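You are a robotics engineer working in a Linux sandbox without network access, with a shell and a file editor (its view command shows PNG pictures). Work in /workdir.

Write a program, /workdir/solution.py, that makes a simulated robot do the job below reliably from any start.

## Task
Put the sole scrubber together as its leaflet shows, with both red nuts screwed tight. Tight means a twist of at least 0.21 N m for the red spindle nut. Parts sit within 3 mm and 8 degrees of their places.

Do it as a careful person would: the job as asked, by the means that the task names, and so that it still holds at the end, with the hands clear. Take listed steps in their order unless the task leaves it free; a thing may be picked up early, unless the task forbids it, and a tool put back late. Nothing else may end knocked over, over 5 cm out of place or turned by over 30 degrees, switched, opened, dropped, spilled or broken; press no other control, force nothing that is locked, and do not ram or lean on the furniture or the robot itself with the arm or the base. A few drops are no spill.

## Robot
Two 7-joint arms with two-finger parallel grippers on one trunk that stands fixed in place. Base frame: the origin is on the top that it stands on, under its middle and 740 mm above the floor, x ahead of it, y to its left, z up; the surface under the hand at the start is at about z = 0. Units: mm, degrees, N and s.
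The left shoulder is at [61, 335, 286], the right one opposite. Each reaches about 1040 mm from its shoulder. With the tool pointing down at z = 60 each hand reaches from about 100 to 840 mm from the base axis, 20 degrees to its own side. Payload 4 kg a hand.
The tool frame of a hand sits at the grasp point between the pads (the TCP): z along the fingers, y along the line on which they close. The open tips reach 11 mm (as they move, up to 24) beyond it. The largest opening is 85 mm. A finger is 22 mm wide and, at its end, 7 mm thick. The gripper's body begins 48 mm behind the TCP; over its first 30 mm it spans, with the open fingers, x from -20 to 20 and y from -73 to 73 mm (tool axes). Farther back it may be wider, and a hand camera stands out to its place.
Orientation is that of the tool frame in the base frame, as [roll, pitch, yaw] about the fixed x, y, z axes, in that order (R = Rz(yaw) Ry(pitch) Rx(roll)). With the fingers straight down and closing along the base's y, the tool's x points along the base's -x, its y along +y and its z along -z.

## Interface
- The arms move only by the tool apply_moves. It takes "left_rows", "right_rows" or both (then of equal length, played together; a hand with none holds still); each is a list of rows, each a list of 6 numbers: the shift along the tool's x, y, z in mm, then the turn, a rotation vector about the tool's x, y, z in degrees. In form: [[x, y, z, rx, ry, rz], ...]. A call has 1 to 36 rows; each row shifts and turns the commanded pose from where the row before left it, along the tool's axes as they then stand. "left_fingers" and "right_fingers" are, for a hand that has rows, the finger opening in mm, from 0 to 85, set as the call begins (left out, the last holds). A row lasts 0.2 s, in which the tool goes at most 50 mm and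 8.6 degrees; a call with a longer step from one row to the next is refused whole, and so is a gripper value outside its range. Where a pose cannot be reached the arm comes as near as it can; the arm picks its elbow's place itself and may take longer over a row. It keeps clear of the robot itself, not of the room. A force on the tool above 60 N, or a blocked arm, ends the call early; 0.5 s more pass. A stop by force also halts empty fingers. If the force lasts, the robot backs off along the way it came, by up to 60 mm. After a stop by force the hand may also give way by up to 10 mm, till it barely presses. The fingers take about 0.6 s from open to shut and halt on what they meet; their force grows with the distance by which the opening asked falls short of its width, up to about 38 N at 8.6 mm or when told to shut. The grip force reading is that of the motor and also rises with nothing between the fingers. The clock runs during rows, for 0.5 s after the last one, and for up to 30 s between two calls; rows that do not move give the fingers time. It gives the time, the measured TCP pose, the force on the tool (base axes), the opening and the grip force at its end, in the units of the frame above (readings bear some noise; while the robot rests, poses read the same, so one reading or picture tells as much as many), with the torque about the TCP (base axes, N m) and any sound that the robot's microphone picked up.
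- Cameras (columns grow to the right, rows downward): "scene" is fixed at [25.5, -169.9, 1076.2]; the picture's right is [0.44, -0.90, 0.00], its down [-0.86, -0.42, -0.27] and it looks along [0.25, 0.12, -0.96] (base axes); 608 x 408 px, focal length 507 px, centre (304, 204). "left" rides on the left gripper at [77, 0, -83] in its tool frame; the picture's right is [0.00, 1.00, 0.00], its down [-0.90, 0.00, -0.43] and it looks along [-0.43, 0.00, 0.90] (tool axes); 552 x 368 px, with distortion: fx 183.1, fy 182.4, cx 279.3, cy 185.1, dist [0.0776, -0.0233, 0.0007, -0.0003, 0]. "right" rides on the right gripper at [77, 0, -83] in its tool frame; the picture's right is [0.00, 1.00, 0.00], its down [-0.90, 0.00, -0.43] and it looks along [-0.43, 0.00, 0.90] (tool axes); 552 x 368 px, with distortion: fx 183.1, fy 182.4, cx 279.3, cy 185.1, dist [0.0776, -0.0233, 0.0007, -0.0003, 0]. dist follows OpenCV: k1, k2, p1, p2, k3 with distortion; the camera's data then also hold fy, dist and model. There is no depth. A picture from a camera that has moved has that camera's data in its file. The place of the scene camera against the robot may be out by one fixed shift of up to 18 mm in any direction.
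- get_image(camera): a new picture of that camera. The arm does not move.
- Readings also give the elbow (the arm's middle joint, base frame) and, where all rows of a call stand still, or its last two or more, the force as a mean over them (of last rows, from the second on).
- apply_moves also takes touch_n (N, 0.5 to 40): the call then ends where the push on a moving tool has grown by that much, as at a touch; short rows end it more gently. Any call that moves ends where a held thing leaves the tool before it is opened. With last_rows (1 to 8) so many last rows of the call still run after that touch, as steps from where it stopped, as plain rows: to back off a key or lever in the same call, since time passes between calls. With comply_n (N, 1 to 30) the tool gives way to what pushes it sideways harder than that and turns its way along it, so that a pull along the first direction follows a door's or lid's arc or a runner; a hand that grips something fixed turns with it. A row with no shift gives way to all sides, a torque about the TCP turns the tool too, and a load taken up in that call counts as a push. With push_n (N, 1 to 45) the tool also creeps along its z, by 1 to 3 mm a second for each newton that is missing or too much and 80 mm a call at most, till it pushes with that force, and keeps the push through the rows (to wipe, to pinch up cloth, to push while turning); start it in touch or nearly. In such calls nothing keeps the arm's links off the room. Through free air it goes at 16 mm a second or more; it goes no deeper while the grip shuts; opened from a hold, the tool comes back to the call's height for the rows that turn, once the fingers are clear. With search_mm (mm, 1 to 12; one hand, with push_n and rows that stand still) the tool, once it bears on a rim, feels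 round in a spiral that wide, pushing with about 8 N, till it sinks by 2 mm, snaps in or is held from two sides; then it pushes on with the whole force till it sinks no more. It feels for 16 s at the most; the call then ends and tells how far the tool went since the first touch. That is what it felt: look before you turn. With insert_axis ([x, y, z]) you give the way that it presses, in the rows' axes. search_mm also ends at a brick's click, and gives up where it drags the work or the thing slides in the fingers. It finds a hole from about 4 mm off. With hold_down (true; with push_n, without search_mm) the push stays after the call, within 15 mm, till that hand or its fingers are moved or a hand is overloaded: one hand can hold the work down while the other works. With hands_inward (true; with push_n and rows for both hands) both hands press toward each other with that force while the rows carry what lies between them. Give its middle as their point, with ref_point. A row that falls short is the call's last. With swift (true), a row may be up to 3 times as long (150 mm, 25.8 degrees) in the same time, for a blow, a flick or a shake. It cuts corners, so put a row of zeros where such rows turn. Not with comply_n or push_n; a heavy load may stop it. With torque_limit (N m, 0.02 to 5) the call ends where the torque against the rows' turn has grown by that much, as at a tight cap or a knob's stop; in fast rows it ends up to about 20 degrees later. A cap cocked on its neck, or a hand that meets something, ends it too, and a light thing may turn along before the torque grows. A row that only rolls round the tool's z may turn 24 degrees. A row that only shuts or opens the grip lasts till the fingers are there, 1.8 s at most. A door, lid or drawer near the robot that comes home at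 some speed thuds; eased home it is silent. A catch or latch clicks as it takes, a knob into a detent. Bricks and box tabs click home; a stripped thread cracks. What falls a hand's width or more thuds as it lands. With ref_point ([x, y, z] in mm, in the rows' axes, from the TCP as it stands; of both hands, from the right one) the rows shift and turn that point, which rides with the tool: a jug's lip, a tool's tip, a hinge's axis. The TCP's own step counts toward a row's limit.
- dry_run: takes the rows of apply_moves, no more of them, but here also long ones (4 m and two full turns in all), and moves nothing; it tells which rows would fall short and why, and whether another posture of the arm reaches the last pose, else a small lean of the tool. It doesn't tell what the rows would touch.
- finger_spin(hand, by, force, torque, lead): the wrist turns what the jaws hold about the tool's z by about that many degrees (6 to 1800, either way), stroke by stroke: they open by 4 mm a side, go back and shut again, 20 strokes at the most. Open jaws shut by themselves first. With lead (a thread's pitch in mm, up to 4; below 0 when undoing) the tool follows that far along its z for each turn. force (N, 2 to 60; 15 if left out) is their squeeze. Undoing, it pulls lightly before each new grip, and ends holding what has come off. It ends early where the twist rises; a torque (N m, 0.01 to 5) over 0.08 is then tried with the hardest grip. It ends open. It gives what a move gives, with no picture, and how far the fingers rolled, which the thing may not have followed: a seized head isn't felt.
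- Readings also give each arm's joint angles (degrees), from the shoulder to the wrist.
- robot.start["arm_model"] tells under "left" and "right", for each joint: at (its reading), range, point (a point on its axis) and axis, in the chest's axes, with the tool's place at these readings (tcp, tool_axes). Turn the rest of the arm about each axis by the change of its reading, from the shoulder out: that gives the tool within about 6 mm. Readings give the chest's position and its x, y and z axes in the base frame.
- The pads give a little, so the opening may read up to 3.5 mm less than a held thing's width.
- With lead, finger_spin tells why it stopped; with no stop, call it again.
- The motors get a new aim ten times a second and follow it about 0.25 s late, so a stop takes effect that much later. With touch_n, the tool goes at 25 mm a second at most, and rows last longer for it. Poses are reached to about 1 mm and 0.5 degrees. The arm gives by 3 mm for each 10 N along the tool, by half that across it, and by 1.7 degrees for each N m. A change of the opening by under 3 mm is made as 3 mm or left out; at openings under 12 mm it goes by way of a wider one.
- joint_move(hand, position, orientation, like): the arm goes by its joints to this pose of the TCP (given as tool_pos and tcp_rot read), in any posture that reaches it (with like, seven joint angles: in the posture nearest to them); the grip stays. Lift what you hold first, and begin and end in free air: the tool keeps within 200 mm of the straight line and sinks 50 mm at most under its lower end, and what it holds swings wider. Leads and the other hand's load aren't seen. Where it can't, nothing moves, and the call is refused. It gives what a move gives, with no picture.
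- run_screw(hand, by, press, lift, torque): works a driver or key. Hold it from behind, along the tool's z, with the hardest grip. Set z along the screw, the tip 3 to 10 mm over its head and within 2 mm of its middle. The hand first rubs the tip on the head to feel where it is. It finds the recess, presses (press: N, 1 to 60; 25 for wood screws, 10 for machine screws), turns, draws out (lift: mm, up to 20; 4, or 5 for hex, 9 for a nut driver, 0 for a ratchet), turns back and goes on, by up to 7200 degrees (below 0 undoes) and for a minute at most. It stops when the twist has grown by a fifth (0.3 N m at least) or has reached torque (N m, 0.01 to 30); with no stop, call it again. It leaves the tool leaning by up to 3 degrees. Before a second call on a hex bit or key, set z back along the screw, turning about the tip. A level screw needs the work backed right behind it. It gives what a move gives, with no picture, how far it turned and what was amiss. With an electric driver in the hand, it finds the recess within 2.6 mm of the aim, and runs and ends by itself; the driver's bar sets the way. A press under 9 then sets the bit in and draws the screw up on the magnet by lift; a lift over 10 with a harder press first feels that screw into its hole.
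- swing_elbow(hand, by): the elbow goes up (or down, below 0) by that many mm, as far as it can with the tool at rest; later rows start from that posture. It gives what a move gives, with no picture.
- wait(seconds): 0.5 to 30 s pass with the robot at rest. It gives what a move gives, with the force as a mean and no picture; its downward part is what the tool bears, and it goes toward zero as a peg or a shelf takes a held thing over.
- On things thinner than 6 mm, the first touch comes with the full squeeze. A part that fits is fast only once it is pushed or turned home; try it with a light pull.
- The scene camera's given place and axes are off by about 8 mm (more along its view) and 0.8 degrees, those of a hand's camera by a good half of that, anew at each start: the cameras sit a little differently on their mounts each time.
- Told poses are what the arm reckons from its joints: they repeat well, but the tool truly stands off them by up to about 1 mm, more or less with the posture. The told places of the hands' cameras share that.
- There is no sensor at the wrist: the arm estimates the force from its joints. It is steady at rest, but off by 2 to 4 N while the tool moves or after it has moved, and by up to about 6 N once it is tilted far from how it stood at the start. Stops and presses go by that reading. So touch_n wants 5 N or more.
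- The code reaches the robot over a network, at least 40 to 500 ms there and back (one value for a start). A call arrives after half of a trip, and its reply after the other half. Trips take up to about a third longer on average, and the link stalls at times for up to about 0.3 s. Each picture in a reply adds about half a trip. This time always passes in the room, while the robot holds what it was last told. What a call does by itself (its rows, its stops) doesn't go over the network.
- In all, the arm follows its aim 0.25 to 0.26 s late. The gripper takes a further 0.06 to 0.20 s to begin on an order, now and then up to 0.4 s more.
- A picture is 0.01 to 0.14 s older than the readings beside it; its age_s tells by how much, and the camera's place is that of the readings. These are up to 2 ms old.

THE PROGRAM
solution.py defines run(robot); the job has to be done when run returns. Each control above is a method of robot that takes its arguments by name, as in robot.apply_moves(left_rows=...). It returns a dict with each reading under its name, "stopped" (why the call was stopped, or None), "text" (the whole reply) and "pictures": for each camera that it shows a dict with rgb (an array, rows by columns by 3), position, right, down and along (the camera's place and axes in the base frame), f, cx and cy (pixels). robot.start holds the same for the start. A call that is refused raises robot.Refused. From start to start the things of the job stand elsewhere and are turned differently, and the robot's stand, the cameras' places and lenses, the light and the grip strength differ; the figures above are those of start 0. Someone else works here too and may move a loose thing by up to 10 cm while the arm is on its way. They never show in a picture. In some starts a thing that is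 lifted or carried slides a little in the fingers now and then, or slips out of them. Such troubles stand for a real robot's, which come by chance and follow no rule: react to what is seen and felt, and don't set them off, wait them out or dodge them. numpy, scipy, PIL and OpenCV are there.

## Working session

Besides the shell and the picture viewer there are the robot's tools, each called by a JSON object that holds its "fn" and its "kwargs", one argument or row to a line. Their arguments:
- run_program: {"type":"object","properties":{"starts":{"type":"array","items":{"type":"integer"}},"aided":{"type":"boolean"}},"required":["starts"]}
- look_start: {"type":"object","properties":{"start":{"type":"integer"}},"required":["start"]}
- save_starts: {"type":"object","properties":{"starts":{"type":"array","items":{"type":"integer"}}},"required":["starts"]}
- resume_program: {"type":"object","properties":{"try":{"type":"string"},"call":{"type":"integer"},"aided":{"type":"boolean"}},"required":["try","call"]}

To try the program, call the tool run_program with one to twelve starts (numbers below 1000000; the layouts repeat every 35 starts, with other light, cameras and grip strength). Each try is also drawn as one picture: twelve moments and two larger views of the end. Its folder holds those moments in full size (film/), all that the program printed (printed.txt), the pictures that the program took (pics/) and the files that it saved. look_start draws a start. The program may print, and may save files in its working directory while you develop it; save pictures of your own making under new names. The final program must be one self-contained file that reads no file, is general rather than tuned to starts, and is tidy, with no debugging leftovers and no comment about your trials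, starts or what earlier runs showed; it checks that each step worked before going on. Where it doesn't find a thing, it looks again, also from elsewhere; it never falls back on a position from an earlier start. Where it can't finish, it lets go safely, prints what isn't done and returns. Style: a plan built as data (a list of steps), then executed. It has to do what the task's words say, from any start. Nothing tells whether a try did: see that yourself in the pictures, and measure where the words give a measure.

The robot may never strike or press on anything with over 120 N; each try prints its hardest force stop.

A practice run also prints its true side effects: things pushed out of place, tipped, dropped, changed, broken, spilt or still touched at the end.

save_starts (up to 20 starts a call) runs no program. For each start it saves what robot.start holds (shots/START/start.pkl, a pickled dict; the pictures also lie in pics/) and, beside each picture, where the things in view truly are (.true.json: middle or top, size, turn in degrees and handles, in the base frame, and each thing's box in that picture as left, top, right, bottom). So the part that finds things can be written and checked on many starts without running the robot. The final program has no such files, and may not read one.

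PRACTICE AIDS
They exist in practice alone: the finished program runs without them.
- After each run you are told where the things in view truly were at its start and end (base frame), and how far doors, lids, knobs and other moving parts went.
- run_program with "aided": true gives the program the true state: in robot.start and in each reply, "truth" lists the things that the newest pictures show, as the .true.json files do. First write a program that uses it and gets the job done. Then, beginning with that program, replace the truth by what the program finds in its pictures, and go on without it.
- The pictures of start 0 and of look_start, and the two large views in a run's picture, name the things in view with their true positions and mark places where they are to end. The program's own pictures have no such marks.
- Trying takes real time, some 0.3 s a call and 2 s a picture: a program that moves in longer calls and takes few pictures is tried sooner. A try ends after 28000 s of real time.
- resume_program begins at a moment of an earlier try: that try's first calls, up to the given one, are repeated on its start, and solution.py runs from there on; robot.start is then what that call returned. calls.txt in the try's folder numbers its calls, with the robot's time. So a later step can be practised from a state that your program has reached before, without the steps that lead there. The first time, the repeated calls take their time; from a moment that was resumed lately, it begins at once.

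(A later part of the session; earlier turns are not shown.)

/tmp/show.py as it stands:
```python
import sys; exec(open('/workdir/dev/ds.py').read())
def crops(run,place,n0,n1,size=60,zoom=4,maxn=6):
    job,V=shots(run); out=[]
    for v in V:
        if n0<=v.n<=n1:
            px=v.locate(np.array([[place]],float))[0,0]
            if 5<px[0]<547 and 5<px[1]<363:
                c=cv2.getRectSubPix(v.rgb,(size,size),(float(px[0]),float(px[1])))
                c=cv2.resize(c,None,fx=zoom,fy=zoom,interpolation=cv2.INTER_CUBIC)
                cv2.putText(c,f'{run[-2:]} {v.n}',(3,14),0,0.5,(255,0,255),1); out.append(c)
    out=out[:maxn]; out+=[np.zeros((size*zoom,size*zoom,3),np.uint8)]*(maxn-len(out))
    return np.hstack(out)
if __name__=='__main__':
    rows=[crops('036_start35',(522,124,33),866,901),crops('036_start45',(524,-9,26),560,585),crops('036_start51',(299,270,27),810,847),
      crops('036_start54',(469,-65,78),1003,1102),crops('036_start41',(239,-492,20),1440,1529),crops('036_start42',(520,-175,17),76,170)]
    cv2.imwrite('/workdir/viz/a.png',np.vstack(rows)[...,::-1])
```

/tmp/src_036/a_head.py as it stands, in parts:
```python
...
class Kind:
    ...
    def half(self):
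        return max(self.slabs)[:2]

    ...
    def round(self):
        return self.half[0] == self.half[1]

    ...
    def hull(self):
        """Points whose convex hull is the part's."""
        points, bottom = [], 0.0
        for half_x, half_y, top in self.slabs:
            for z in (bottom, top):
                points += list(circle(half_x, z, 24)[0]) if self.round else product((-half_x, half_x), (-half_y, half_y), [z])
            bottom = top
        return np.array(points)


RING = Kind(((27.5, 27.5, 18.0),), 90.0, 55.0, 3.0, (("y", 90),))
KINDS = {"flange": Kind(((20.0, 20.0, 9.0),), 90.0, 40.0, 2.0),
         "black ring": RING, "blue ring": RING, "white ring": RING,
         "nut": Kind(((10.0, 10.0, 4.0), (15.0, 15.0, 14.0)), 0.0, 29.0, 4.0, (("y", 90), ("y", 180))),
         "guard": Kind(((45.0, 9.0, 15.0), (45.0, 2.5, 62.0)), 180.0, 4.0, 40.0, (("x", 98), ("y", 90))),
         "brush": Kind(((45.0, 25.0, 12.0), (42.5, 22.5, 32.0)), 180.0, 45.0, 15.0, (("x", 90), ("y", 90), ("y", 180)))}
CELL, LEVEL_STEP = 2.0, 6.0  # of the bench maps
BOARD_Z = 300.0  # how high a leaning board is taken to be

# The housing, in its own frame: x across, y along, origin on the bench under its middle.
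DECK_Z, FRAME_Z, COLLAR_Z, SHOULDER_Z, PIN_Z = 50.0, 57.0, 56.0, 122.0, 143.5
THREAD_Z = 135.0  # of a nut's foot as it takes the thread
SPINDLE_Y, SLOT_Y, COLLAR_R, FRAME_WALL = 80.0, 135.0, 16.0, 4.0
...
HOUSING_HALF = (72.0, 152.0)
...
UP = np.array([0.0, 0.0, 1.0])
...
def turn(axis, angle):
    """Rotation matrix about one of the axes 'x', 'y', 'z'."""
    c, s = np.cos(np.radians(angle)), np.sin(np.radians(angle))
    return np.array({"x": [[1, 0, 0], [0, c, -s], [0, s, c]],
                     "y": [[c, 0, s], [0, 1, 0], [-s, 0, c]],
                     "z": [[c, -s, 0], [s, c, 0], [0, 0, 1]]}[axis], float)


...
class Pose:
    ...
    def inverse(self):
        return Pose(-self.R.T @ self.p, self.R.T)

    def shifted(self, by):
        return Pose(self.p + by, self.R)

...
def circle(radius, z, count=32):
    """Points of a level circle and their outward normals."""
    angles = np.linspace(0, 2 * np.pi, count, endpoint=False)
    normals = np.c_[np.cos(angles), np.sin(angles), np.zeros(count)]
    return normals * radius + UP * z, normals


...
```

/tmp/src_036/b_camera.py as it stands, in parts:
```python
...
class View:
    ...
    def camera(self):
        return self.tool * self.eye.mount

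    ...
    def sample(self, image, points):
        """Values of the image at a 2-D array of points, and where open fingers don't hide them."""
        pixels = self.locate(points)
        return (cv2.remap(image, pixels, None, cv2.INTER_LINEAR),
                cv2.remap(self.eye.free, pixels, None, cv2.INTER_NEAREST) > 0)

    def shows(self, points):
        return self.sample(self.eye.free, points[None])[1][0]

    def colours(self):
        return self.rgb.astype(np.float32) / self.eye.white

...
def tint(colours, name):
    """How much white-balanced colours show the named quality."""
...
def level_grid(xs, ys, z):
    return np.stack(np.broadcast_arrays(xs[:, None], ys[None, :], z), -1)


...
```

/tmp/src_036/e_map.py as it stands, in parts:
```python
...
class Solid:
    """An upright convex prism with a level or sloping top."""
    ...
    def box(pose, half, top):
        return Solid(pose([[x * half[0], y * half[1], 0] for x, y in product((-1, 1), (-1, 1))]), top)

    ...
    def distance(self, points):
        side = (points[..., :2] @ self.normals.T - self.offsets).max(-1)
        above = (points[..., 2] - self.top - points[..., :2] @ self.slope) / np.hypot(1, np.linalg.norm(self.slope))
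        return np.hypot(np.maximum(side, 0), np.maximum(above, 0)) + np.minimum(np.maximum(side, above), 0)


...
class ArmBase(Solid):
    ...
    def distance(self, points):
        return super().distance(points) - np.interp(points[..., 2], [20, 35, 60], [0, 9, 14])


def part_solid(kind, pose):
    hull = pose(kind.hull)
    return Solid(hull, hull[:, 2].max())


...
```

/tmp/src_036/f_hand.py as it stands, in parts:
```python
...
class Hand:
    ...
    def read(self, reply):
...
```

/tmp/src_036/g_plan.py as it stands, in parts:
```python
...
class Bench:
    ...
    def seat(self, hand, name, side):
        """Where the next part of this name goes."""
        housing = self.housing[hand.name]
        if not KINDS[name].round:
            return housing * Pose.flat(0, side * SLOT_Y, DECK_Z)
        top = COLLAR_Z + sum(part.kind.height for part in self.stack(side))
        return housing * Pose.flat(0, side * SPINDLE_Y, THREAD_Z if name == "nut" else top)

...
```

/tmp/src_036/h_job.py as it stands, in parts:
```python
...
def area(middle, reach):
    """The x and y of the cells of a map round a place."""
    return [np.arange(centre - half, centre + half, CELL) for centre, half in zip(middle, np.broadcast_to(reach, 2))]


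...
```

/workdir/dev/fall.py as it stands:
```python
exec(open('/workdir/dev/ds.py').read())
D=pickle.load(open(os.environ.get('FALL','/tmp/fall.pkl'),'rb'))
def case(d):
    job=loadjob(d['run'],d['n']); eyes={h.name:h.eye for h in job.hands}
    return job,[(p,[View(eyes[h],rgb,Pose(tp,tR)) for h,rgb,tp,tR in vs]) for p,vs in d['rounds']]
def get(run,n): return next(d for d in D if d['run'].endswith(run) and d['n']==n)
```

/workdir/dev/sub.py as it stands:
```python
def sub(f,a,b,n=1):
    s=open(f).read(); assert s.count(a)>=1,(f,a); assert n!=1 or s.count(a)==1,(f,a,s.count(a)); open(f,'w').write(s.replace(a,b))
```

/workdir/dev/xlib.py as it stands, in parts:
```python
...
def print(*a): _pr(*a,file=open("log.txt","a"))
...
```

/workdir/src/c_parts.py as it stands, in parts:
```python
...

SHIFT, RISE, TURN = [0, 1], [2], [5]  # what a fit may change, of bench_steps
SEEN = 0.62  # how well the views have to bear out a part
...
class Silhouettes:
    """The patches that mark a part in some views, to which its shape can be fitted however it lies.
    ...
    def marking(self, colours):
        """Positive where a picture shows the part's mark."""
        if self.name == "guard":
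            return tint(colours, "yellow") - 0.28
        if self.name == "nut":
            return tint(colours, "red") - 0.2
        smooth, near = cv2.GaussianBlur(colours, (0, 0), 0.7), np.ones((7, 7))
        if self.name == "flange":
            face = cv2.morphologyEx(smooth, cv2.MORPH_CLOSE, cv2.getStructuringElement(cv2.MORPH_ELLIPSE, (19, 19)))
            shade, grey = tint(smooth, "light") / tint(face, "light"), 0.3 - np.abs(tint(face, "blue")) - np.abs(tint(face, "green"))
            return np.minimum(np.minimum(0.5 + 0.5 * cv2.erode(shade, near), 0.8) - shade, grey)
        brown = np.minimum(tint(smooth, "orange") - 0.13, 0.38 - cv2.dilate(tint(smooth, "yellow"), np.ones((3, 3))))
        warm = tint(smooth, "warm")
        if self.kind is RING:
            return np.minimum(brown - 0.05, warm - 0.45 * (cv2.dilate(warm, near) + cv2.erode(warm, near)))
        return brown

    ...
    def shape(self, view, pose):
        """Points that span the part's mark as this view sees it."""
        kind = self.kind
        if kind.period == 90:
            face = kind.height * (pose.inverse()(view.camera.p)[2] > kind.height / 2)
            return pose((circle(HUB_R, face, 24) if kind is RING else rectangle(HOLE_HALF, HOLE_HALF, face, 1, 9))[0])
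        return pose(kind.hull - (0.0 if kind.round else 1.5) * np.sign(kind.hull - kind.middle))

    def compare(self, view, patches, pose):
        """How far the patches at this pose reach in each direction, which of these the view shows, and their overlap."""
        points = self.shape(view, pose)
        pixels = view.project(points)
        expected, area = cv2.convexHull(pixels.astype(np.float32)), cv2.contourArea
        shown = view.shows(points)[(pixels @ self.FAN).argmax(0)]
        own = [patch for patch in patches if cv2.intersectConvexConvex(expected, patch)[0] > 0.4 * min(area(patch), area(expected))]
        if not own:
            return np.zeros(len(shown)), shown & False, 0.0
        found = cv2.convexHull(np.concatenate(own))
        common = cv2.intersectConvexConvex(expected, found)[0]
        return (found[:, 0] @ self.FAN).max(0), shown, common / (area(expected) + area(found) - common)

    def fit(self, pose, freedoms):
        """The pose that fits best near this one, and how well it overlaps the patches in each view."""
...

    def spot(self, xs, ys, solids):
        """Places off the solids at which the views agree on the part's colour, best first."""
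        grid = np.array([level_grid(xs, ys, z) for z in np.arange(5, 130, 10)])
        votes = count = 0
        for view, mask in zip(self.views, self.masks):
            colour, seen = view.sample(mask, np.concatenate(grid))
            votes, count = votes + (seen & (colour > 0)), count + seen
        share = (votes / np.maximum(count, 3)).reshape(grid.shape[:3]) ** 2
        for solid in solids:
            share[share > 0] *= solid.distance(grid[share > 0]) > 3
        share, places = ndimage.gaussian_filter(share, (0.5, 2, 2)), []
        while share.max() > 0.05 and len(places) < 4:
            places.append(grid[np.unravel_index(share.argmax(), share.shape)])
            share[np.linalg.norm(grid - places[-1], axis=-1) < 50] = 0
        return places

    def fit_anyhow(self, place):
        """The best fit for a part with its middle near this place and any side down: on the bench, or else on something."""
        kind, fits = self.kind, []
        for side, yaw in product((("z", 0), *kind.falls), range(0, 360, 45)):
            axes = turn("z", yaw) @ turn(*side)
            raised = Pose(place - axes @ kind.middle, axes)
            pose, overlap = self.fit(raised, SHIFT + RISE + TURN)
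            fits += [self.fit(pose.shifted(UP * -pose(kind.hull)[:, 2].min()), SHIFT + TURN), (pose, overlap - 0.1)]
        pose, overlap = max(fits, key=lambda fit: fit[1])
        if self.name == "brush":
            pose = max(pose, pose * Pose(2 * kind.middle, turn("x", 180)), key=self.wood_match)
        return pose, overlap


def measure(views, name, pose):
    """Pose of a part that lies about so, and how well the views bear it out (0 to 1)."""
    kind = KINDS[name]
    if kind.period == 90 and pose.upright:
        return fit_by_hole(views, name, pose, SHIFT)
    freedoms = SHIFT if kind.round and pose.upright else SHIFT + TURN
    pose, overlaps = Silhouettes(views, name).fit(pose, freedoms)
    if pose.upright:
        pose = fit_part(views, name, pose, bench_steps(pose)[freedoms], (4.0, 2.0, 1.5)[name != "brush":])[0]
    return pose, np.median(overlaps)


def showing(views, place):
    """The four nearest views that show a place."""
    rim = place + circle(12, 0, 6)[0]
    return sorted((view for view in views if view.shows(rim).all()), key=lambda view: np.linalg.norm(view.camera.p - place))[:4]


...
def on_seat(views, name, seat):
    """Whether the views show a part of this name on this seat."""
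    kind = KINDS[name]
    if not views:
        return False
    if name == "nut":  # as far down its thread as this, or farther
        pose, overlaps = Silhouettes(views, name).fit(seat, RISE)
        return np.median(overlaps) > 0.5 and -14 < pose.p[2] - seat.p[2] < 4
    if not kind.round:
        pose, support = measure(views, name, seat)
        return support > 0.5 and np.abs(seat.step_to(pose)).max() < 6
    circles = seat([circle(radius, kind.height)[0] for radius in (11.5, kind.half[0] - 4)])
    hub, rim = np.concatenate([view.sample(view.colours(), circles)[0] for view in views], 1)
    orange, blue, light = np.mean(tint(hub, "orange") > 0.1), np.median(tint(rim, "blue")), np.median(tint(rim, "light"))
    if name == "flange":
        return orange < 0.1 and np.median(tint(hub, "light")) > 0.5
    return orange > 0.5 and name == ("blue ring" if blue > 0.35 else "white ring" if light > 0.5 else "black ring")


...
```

View /workdir/viz/a.png

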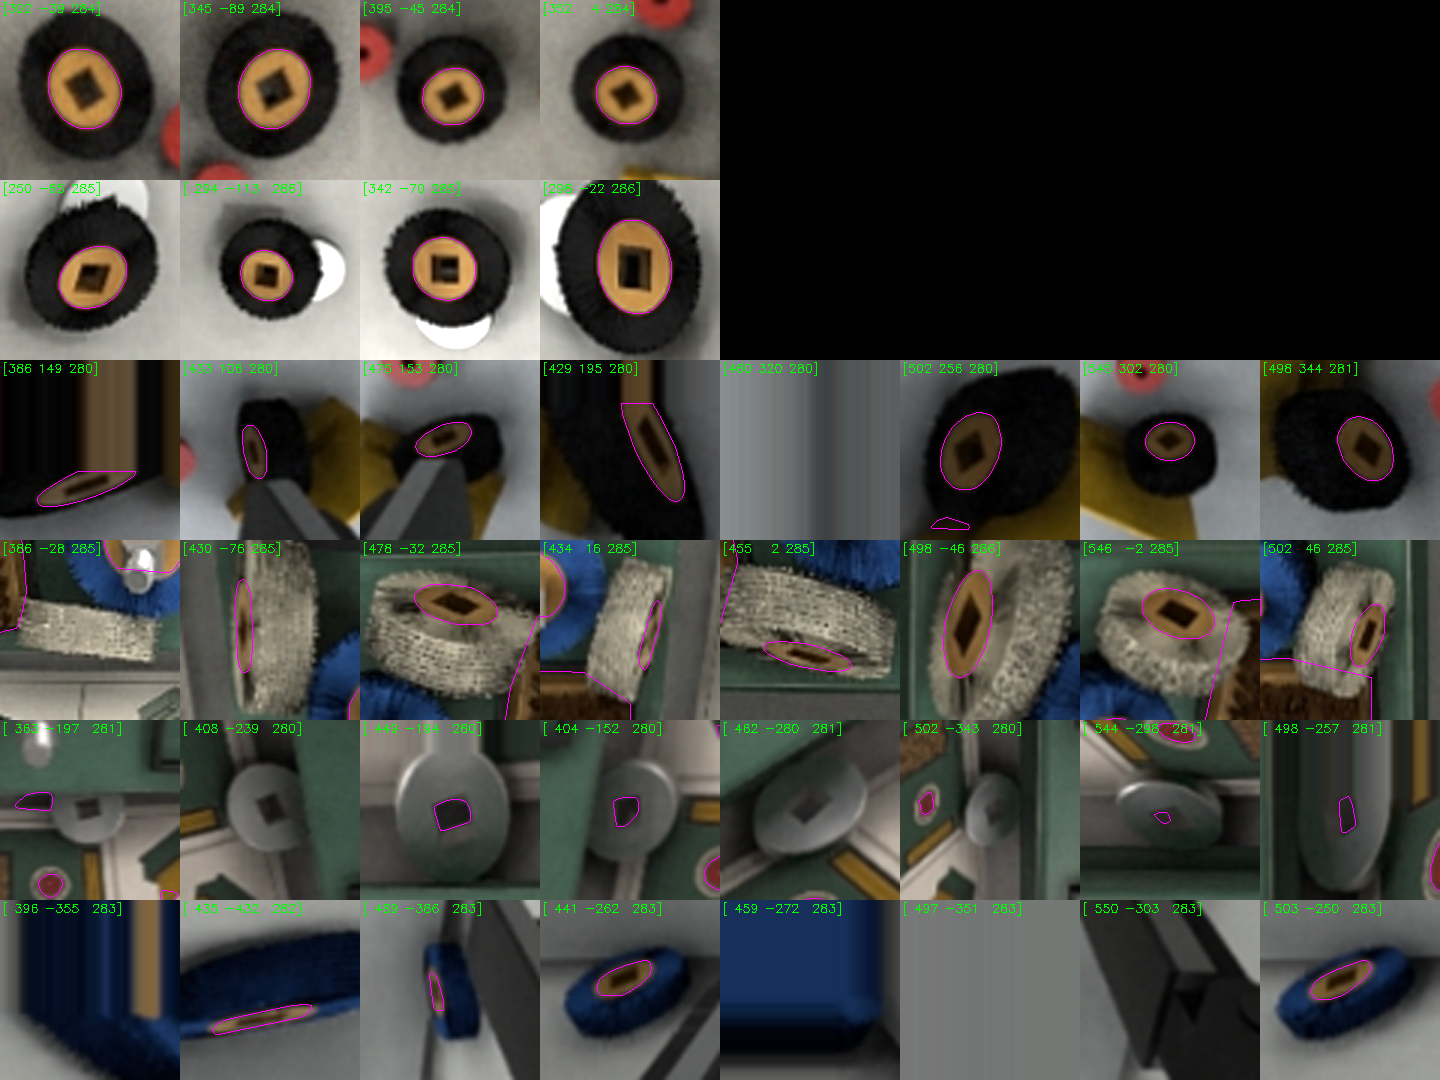

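```bash
cd /workdir; cat > /tmp/ed3.py <<'EOF'
exec(open('dev/sub.py').read())
C='src/c_parts.py'; A='src/a_head.py'
sub(C,'cv2.MORPH_ELLIPSE, (19, 19)','cv2.MORPH_ELLIPSE, (13, 13)')
sub(C,'SHIFT, RISE, TURN = [0, 1], [2], [5]','SHIFT, RISE, TILT, TURN = [0, 1], [2], [3, 4], [5]')
sub(C,'''        own = [patch for patch in patches if cv2.intersectConvexConvex(expected, patch)[0] > 0.4 * min(area(patch), area(expected))]
''','''        own = [patch for patch in patches if area(patch) < 4 * area(expected)
               and cv2.intersectConvexConvex(expected, patch)[0] > 0.4 * min(area(patch), area(expected))]
''')
s=open(C).read()
a=s.index('    def spot(self'); b=s.index('def measure(')
s=s[:a]+'''    def spot(self, xs, ys, solids):
        """Places off the solids at which the views agree on a mark, best first."""
        grid = np.array([level_grid(xs, ys, z) for z in np.arange(4, 165, 7)])
        votes = count = 0
        for view, patches in zip(self.views, self.patches):
            marks = np.zeros_like(view.eye.free)
            for patch in patches:
                cv2.fillConvexPoly(marks, patch.round().astype(np.int32), 1)
            marked, seen = view.sample(marks, np.concatenate(grid))
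            votes, count = votes + (seen & (marked > 0)), count + seen
        share = ((votes > 1) * votes / np.maximum(count, 3)).reshape(grid.shape[:3]) ** 2
        for solid in solids:
            share[share > 0] *= solid.distance(grid[share > 0]) > 2
        share, places = ndimage.gaussian_filter(share, (0.7, 1.5, 1.5)), []
        while share.max() > 0.02 and len(places) < 6:
            places.append(grid[np.unravel_index(share.argmax(), share.shape)])
            share[np.linalg.norm(grid - places[-1], axis=-1) < 20 + self.kind.half[0]] = 0
        return places

    def fit_anyhow(self, place):
        """The best fit for a part near this place: with any side down on the bench, or else raised, or else tilted."""
        kind, fits = self.kind, []
        for side, yaw in product((("z", 0), ("y", 45), *kind.falls), range(0, 360, 45)):
            axes = turn("z", yaw) @ turn(*side)
            pose, overlaps = self.fit(Pose(place - axes @ kind.middle, axes), SHIFT + RISE + TURN)
            if side == ("y", 45):
                fits.append((*self.fit(pose, SHIFT + RISE + TILT + TURN), 0.0))
            else:
                fits += [(pose, overlaps, 0.03), (*self.fit(pose.shifted(UP * -pose(kind.hull)[:, 2].min()), SHIFT + TURN), 0.06)]

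        def merit(fit):
            return fit[1].mean() + fit[2]

        fits += [(*self.fit(fit[0], SHIFT + RISE + TILT + TURN), 0.0) for fit in sorted(fits, key=merit)[-4:]]
        pose, overlaps, _ = max(fits, key=merit)
        if self.name == "brush":
            pose = max(pose, pose * Pose(2 * kind.middle, turn("x", 180)), key=self.wood_match)
        return kind.plainly(pose), np.sort(overlaps)[min(len(overlaps) // 2, len(overlaps) - 2)]


'''+s[b:]
a=s.index("    circles = seat([circle(radius"); 
s=s[:a]+'''    return name == disc_name(views, kind, seat)


def disc_name(views, kind, pose):
    """Which flange or ring lies in this pose, by the colours of its face; None if it looks like neither."""
    hub, rim = np.concatenate([view.sample(view.colours(), pose([circle(radius, kind.face(pose, view.camera.p))[0]
                                                                 for radius in (11.5, kind.half[0] - 4)]))[0] for view in views], 1)
    orange, light = np.mean(tint(hub, "orange") > 0.1), np.median(tint(hub, "light"))
    if orange < 0.5:
        return "flange" if orange < 0.1 and light > 0.3 else None
    if np.median(tint(rim, "blue")) > 0.3:
        return "blue ring"
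    return "white ring" if np.median(tint(rim, "light")) > 0.6 * light else "black ring"


def spot_lost(views, name, xs, ys, solids):
    """The pose of a part of this name that lies in the area in any way, off the solids; or None."""
    kind = KINDS[name]
    for place in Silhouettes(views, name).spot(xs[::2], ys[::2], solids):
        chosen = showing(views, place, 8)
        if len(chosen) > 1:
            pose, support = Silhouettes(chosen, name).fit_anyhow(place)
            if (support > SEEN and min(solid.distance(pose(kind.middle)) for solid in solids) > -3
                    and (kind.period != 90 or disc_name(chosen, kind, pose) == name)):
                return pose
    return None
'''
open(C,'w').write(s)
sub(C,'''def showing(views, place):
    """The four nearest views that show a place."""
    rim = place + circle(12, 0, 6)[0]
    return sorted((view for view in views if view.shows(rim).all()), key=lambda view: np.linalg.norm(view.camera.p - place))[:4]
''','''def showing(views, place, most=4):
    """The nearest views that show a place."""
    views = [view for view in views if view.shows(place + circle(12, 0, 6)[0]).all()]
    return sorted(views, key=lambda view: np.linalg.norm(view.camera.p - place))[:most]
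''')
sub(C,"            face = kind.height * (pose.inverse()(view.camera.p)[2] > kind.height / 2)\n","            face = kind.face(pose, view.camera.p)\n")
sub(A,'''        return np.array(points)

''','''        return np.array(points)

    def face(self, pose, eye):
        """The height of the face that a part in this pose turns to an eye."""
        return self.height * (pose.inverse()(eye)[2] > self.height / 2)

    def plainly(self, pose):
        """The same pose of a round part told with its y level and, if both its faces are alike, its z upward."""
        if not self.round or pose.upright:
            return pose
        x, y, z = pose.R[:, 2] * (-1 if self.period and pose.R[2, 2] < 0 else 1)
        axes = turn("z", np.degrees(np.arctan2(y, x))) @ turn("y", np.degrees(np.arctan2(np.hypot(x, y), z)))
        return Pose(pose(self.middle) - axes @ self.middle, axes)

''')
sub(A,'"flange": Kind(((20.0, 20.0, 9.0),), 90.0, 40.0, 2.0),','"flange": Kind(((20.0, 20.0, 9.0),), 90.0, 40.0, 2.0, (("y", 90),)),')
EOF
python /tmp/ed3.py; cat > /tmp/f4.py <<'EOF'
exec(open('/workdir/dev/fall.py').read())
from multiprocessing import Pool
def excl(job,name):
    b=job.bench; H=b.housing['right']
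    return [part_solid(p.kind,p.pose) for p in b.parts if p.pose and (p.mounted or p.name==name or (p.kind is RING and KINDS[name] is RING))]+[Solid.box(H,HOUSING_HALF,DECK_Z)]+b.others
def one(d):
    if not d['truth']: return ''
    t=d['truth'][0]; c=np.array(t['centre']); name=d['name']; kind=KINDS[name]
    job,R=case(d); t0=time.time(); S=excl(job,name); P=None
    for i,(place,V) in enumerate(R):
        P=V and spot_lost(V,name,*area(place,260),S)
        if P:
            if i+1<len(R) and np.linalg.norm((R[i+1][0]-P.p)[:2])<70: P=spot_lost(V+R[i+1][1],name,*area(P.p,80),S) or P
            break
    head=f"{d['run'][-2:]} {d['n']} {name} {c} {t['tilt']} round {i}/{len(R)} {time.time()-t0:.0f}s"
    if not P: return 'BAD '+head+' none'
    e=min((P(kind.middle)-u['centre'] for u in d['truth']),key=np.linalg.norm); tilt=np.degrees(np.arccos(np.clip(P.R[2,2],-1,1))); tt=min(t['tilt'],180-t['tilt']) if kind.period==90 else t['tilt']
    return ('BAD ' if np.linalg.norm(e)>4 or abs(tilt-tt)>12 else 'ok  ')+head+f' err {e.round(1)} tilt {tilt:.0f} z {P.R[:,2].round(1)}'
if __name__=='__main__':
    cv2.setNumThreads(1)
    with Pool(2) as p:
        n=0
        for l in p.imap(one,[d for d in D if len(sys.argv)<2 or d['name'].split()[-1] in sys.argv[1]]):
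            n+=l.startswith('ok')
            if l.startswith('BAD') or 'guard' in l or (l and ' tilt 0 ' not in l) or (l and 'round 0' not in l): print(l,flush=True)
        print(n,'ok')
EOF
export OMP_NUM_THREADS=1; time python /tmp/f4.py
```

```text
ok  11 242 blue ring [ 215. -489.   27.] 94 round 2/4 21s err [0.6 0.1 0.5] tilt 90 z [ 0. -1.  0.]
ok  13 388 guard [449. 258.  31.] 0 round 0/1 1s err [ 0.7 -1.4  0. ] tilt 0 z [0. 0. 1.]
ok  18 479 guard [227. 203.   7.] 99 round 0/2 6s err [ 0.7  0.2 -0.2] tilt 98 z [ 0.4 -0.9 -0.1]
ok  36 504 guard [ 161. -149.    7.] 99 round 0/2 6s err [ 0.2 -0.6 -0.2] tilt 98 z [-1.   0.  -0.1]
ok  36 583 guard [ 259. -108.   45.] 90 round 0/2 6s err [ 0.6 -1.1 -0. ] tilt 90 z [0.9 0.5 0. ]
ok  37 475 guard [270. 344.  31.] 0 round 0/1 2s err [-0.3  0.4 -0. ] tilt 0 z [0. 0. 1.]
ok  t6 366 guard [334. 235.  31.] 0 round 0/1 2s err [-0.3 -0.2  0. ] tilt 0 z [0. 0. 1.]
ok  t6 408 guard [ 206. -271.    7.] 99 round 0/2 6s err [-0.1  0.4 -0.2] tilt 98 z [-0.1 -1.  -0.1]
ok  35 193 brush [228. 147.  25.] 98 round 0/2 9s err [ 1.2  1.3 -0. ] tilt 90 z [-0.1  1.   0. ]
ok  35 263 brush [ 160. -208.   44.] 98 round 0/2 8s err [-0.5  1.1  3.3] tilt 101 z [ 0.  -1.  -0.2]
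ok  35 531 blue ring [522. 124.  33.] 56 round 0/2 10s err [-0.5  0.9 -1.2] tilt 58 z [ 0.4 -0.8  0.5]
BAD 41 87 flange [293. -71.   5.] 0 round 0/1 5s err [3. 1. 1.] tilt 29 z [-0.5 -0.2  0.9]
BAD 41 201 flange [ 239. -490.   20.] 78 round 0/8 12s err [236.8 741.3  -3.9] tilt 75 z [-0.8 -0.5  0.3]
BAD 41 333 brush [231. -37.  16.] 180 round 0/2 7s err [ 1.  -1.6 13.5] tilt 153 z [ 0.   0.5 -0.9]
ok  41 584 blue ring [424. -64.  92.] 178 round 0/2 3s err [-0.4 -1.8 -0.8] tilt 14 z [-0.   0.2  1. ]
BAD 41 703 blue ring [281. 127.   9.] 180 round 2/3 22s none
BAD 41 1161 flange [ 239. -492.   20.] 81 round 6/7 46s none
BAD 42 92 flange [ 520. -175.   17.] 138 round 6/7 133s none
BAD 42 409 black ring [309. -50.   9.] 0 round 0/1 2s err [-0.9  0.4  2.7] tilt 13 z [0.2 0.  1. ]
BAD 42 473 blue ring [ -25. -129.    9.] 180 round 2/3 19s none
BAD 44 179 brush [409. -70.  70.] 6 round 0/2 9s err [-0.  -1.3  0.7] tilt 22 z [-0.  -0.4  0.9]
BAD 44 573 blue ring [448. 119.   9.] 0 round 0/1 4s err [ 0.1 -1.3 -1.1] tilt 13 z [0.  0.2 1. ]
ok  44 921 nut [ 140. -143.    7.] 180 round 2/4 9s err [0.2 0.2 0. ] tilt 180 z [ 0.  0. -1.]
ok  44 1037 nut [174. 159.  15.] 90 round 0/2 8s err [-0.   0.1 -0. ] tilt 90 z [-0. -1.  0.]
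ok  45 330 blue ring [524.  -9.  26.] 46 round 0/1 4s err [ 0.6 -1.1 -3.7] tilt 50 z [-0.8  0.   0.6]
ok  47 275 black ring [ 25. 231.   9.] 0 round 6/7 54s err [-0.3  1.2  0. ] tilt 0 z [0. 0. 1.]
ok  47 812 guard [249.  99.   7.] 99 round 0/2 5s err [ 1.3 -0.7 -0.2] tilt 98 z [-0.6  0.8 -0.1]
ok  47 941 guard [309. -76.   7.] 99 round 0/2 4s err [-1.1 -0.1 -0.2] tilt 98 z [-1.   0.1 -0.1]
ok  47 993 guard [315. -74.   7.] 99 round 0/2 6s err [ 0.5 -0.  -0.2] tilt 98 z [ 1.  -0.  -0.1]
ok  47 1043 guard [315. -75.   7.] 99 round 0/2 6s err [ 0.7 -0.3 -0.2] tilt 98 z [ 1.  -0.  -0.1]
BAD 50 599 flange [282. -55.   5.] 0 round 0/1 6s err [ 2.1  0.3 -1.3] tilt 32 z [-0.5 -0.1  0.8]
ok  50 661 guard [191. -46.   7.] 99 round 0/2 5s err [-0.2 -0.7 -0.2] tilt 98 z [ 0.6 -0.8 -0.1]
ok  50 729 guard [201. -64.   7.] 99 round 0/2 6s err [-0.6 -0.3 -0.2] tilt 98 z [ 0.5 -0.8 -0.1]
ok  50 774 guard [207. -83.   7.] 99 round 0/2 6s err [-0.  -0.5 -0.2] tilt 98 z [ 0.5 -0.9 -0.1]
ok  50 823 guard [ 215. -103.    7.] 99 round 0/2 6s err [-0.6 -0.7 -0.2] tilt 98 z [ 0.5 -0.9 -0.1]
ok  50 874 guard [ 221. -125.    7.] 99 round 0/2 6s err [-0.9 -1.  -0.2] tilt 98 z [ 0.4 -0.9 -0.1]
BAD 51 221 brush [ 340. -181.   16.] 180 round 0/2 9s err [ 1.4  1.2 14.8] tilt 153 z [-0.4 -0.3 -0.9]
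ok  51 405 black ring [299. 270.  27.] 90 round 1/3 16s err [-0.7 -0.4  0.5] tilt 90 z [1.  0.1 0. ]
BAD 52 158 flange [ 392. -113.   59.] 12 round 0/2 13s err [-0.3  1.4 -0.4] tilt 39 z [ 0.  -0.6  0.8]
BAD 52 518 white ring [200. -52.   9.] 180 round 0/4 2s err [ 309.  -150.2   39.9] tilt 38 z [-0.5 -0.3  0.8]
BAD 52 738 flange [ 396. -115.   58.] 12 round 0/2 11s err [-0.9  1.7 -0.5] tilt 37 z [ 0.1 -0.6  0.8]
ok  52 874 guard [ 206. -177.    7.] 99 round 0/2 6s err [-0.2 -1.2 -0.2] tilt 98 z [-0.3  0.9 -0.1]
ok  52 1007 guard [304. 135.   7.] 99 round 0/2 6s err [ 0.2 -0.3 -0.2] tilt 98 z [-1.   0.1 -0.1]
ok  52 1147 nut [ 120. -312.   15.] 90 round 0/2 5s err [-0.1 -1.3 -0. ] tilt 90 z [ 0.4 -0.9  0. ]
ok  53 305 black ring [277. 357.   9.] 180 round 5/6 40s err [ 1.1 -0.5 -0. ] tilt 0 z [0. 0. 1.]
ok  53 741 guard [266. 214.   7.] 99 round 0/2 6s err [ 0.7 -0.5 -0.2] tilt 98 z [-0.1 -1.  -0.1]
ok  53 789 guard [260. 193.   7.] 99 round 0/2 6s err [ 0.8 -0.9 -0.2] tilt 98 z [-0.1 -1.  -0.1]
ok  53 842 guard [253. 174.   7.] 99 round 0/2 6s err [ 0.7 -0.5 -0.2] tilt 98 z [-0.2 -1.  -0.1]
ok  53 894 guard [245. 157.   7.] 99 round 0/2 6s err [ 0.7 -1.  -0.2] tilt 98 z [-0.3 -1.  -0.1]
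ok  53 942 guard [235. 138.   7.] 99 round 0/2 6s err [ 0.6 -0.6 -0.2] tilt 98 z [-0.3 -0.9 -0.1]
ok  54 508 black ring [281.  24.  17.] 18 round 0/1 5s err [-0.1 -0.4  0.5] tilt 18 z [ 0.3 -0.1  1. ]
ok  54 806 blue ring [ 521. -170.   53.] 149 round 0/2 12s err [ 0.3 -1.2 -0.4] tilt 37 z [-0.4  0.5  0.8]
ok  54 1014 white ring [469. -65.  78.] 68 round 1/7 12s err [ 0.1  0.2 -0.1] tilt 66 z [ 0.9 -0.1  0.4]
104 ok
real	7m24.186s
user	14m30.011s
sys	0m6.077s
```

```bash
cd /workdir; cat > /tmp/f5.py <<'EOF'
exec(open('/workdir/dev/fall.py').read())
from multiprocessing import Pool
def one(d):
    if not d['truth']: return ''
    t=d['truth'][0]; c=np.array(t['centre']); name=d['name']; kind=KINDS[name]
    job,R=case(d); V=showing([v for _,vs in R[:2] for v in vs],c,8)
    if len(V)<2: return ''
    S=Silhouettes(V,name); B,U,F=[],[],[]
    for side,yaw in product((('z',0),('y',45),*kind.falls),range(0,360,45)):
        axes=turn('z',yaw)@turn(*side); P,o=S.fit(Pose(c+[2,-2,3]-axes@kind.middle,axes),SHIFT+RISE+TURN)
        if side==('y',45): F.append(S.fit(P,list(range(6))))
        else: U.append((P,o)); B.append(S.fit(P.shifted(UP*-P(kind.hull)[:,2].min()),SHIFT+TURN))
    F+=[S.fit(P,list(range(6))) for P,o in sorted(B+U+F,key=lambda f:f[1].mean())[-4:]]
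    b,u,f=[max(X,key=lambda f:f[1].mean()) for X in (B,U,F)]
    low=f[0](kind.hull)[:,2].min()
    return f"{name.split()[-1]:6} {t['tilt']:3} z{c[2]:3.0f} {d['run'][-2:]} {d['n']:4} n{len(V)} bench {b[1].mean():.2f} raised {u[1].mean()-b[1].mean():+.2f} free {f[1].mean()-b[1].mean():+.2f} low {low:.0f}"
if __name__=='__main__':
    cv2.setNumThreads(1)
    with Pool(2) as p: L=[l for l in p.imap(one,D) if l]
    for l in sorted(L):
        if float(l.split('free ')[1][:5])>0.035: print(l)
EOF
export OMP_NUM_THREADS=1; time python /tmp/f5.py; python - <<'EOF'
exec(open('/tmp/show.py').read().split("if __name__")[0])
rows=[crops('036_start41',(476,251,16),201,212,size=60,zoom=4),crops('036_start52',(509,-202,49),518,530,size=60,zoom=4)]
cv2.imwrite('/workdir/viz/a.png',np.vstack(rows)[...,::-1])
EOF
```

```text
brush    6 z 70 44  179 n8 bench 0.62 raised +0.26 free +0.30 low 46
brush   98 z 25 35  193 n8 bench 0.81 raised +0.02 free +0.08 low 3
brush   98 z 44 35  263 n8 bench 0.76 raised +0.02 free +0.14 low 2
brush  180 z 16 41  333 n8 bench 0.79 raised +0.03 free +0.08 low 2
brush  180 z 16 51  221 n8 bench 0.82 raised +0.05 free +0.10 low 5
flange   0 z  5 41   87 n4 bench 0.70 raised +0.01 free +0.06 low -8
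flange   0 z  5 44  111 n4 bench 0.80 raised +0.02 free +0.04 low -10
flange   0 z  5 47   87 n4 bench 0.82 raised +0.02 free +0.04 low -10
flange   0 z  5 47  747 n4 bench 0.70 raised +0.02 free +0.05 low -13
flange   0 z  5 50   88 n4 bench 0.80 raised +0.02 free +0.04 low -12
flange   0 z  5 50  183 n4 bench 0.74 raised +0.00 free +0.04 low -11
flange   0 z  5 50  530 n4 bench 0.81 raised +0.01 free +0.04 low -11
flange   0 z  5 50  599 n4 bench 0.72 raised +0.01 free +0.06 low -11
flange   0 z  5 52   97 n4 bench 0.79 raised +0.02 free +0.04 low -12
flange   0 z  5 52  684 n4 bench 0.78 raised +0.01 free +0.04 low -13
flange   0 z 62 35  116 n8 bench 0.15 raised +0.70 free +0.72 low 48
flange  12 z 58 52  738 n8 bench 0.00 raised +0.75 free +0.80 low 42
flange  12 z 59 52  158 n8 bench 0.19 raised +0.56 free +0.62 low 43
flange 138 z 17 42   92 n7 bench 0.28 raised +0.00 free +0.07 low -10
flange 180 z  5 18  396 n4 bench 0.80 raised +0.01 free +0.04 low -10
flange 180 z  5 41 1016 n4 bench 0.73 raised -0.01 free +0.05 low -7
flange 180 z  5 47  154 n4 bench 0.70 raised +0.00 free +0.04 low -10
ring     0 z  9 18  247 n4 bench 0.87 raised +0.01 free +0.04 low -8
ring     0 z  9 36  202 n4 bench 0.88 raised +0.02 free +0.06 low -7
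ring     0 z  9 41  487 n4 bench 0.92 raised +0.02 free +0.04 low -3
ring     0 z  9 42  409 n3 bench 0.86 raised +0.03 free +0.08 low -3
ring     0 z  9 44  511 n4 bench 0.86 raised +0.02 free +0.05 low -11
ring     0 z  9 44  573 n4 bench 0.86 raised +0.02 free +0.06 low -7
ring     0 z  9 45  269 n4 bench 0.87 raised +0.01 free +0.04 low -10
ring     0 z  9 46  214 n4 bench 0.87 raised +0.01 free +0.04 low -11
ring     0 z  9 47  492 n4 bench 0.87 raised +0.01 free +0.04 low -10
ring     0 z  9 52  385 n4 bench 0.88 raised +0.01 free +0.04 low -10
ring     0 z  9 52  427 n4 bench 0.87 raised +0.02 free +0.05 low -11
ring     0 z  9 53  501 n4 bench 0.88 raised +0.01 free +0.04 low -8
ring    18 z 17 54  508 n4 bench 0.87 raised +0.06 free +0.11 low 1
ring    46 z 26 45  330 n2 bench 0.82 raised +0.03 free +0.12 low -4
ring    56 z 33 35  531 n7 bench 0.48 raised +0.11 free +0.41 low 4
ring    68 z 78 54 1014 n8 bench 0.13 raised +0.20 free +0.67 low 49
ring    90 z 27 51  405 n3 bench 0.92 raised +0.01 free +0.05 low -0
ring   149 z 53 54  806 n8 bench 0.37 raised +0.45 free +0.55 low 29
ring   178 z 92 41  584 n8 bench 0.14 raised +0.76 free +0.78 low 76
ring   180 z  9 42  473 n3 bench 0.74 raised +0.00 free +0.10 low -3
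ring   180 z 18 54  401 n4 bench 0.83 raised +0.11 free +0.13 low 6
real	3m15.401s
user	6m23.057s
sys	0m0.749s
```

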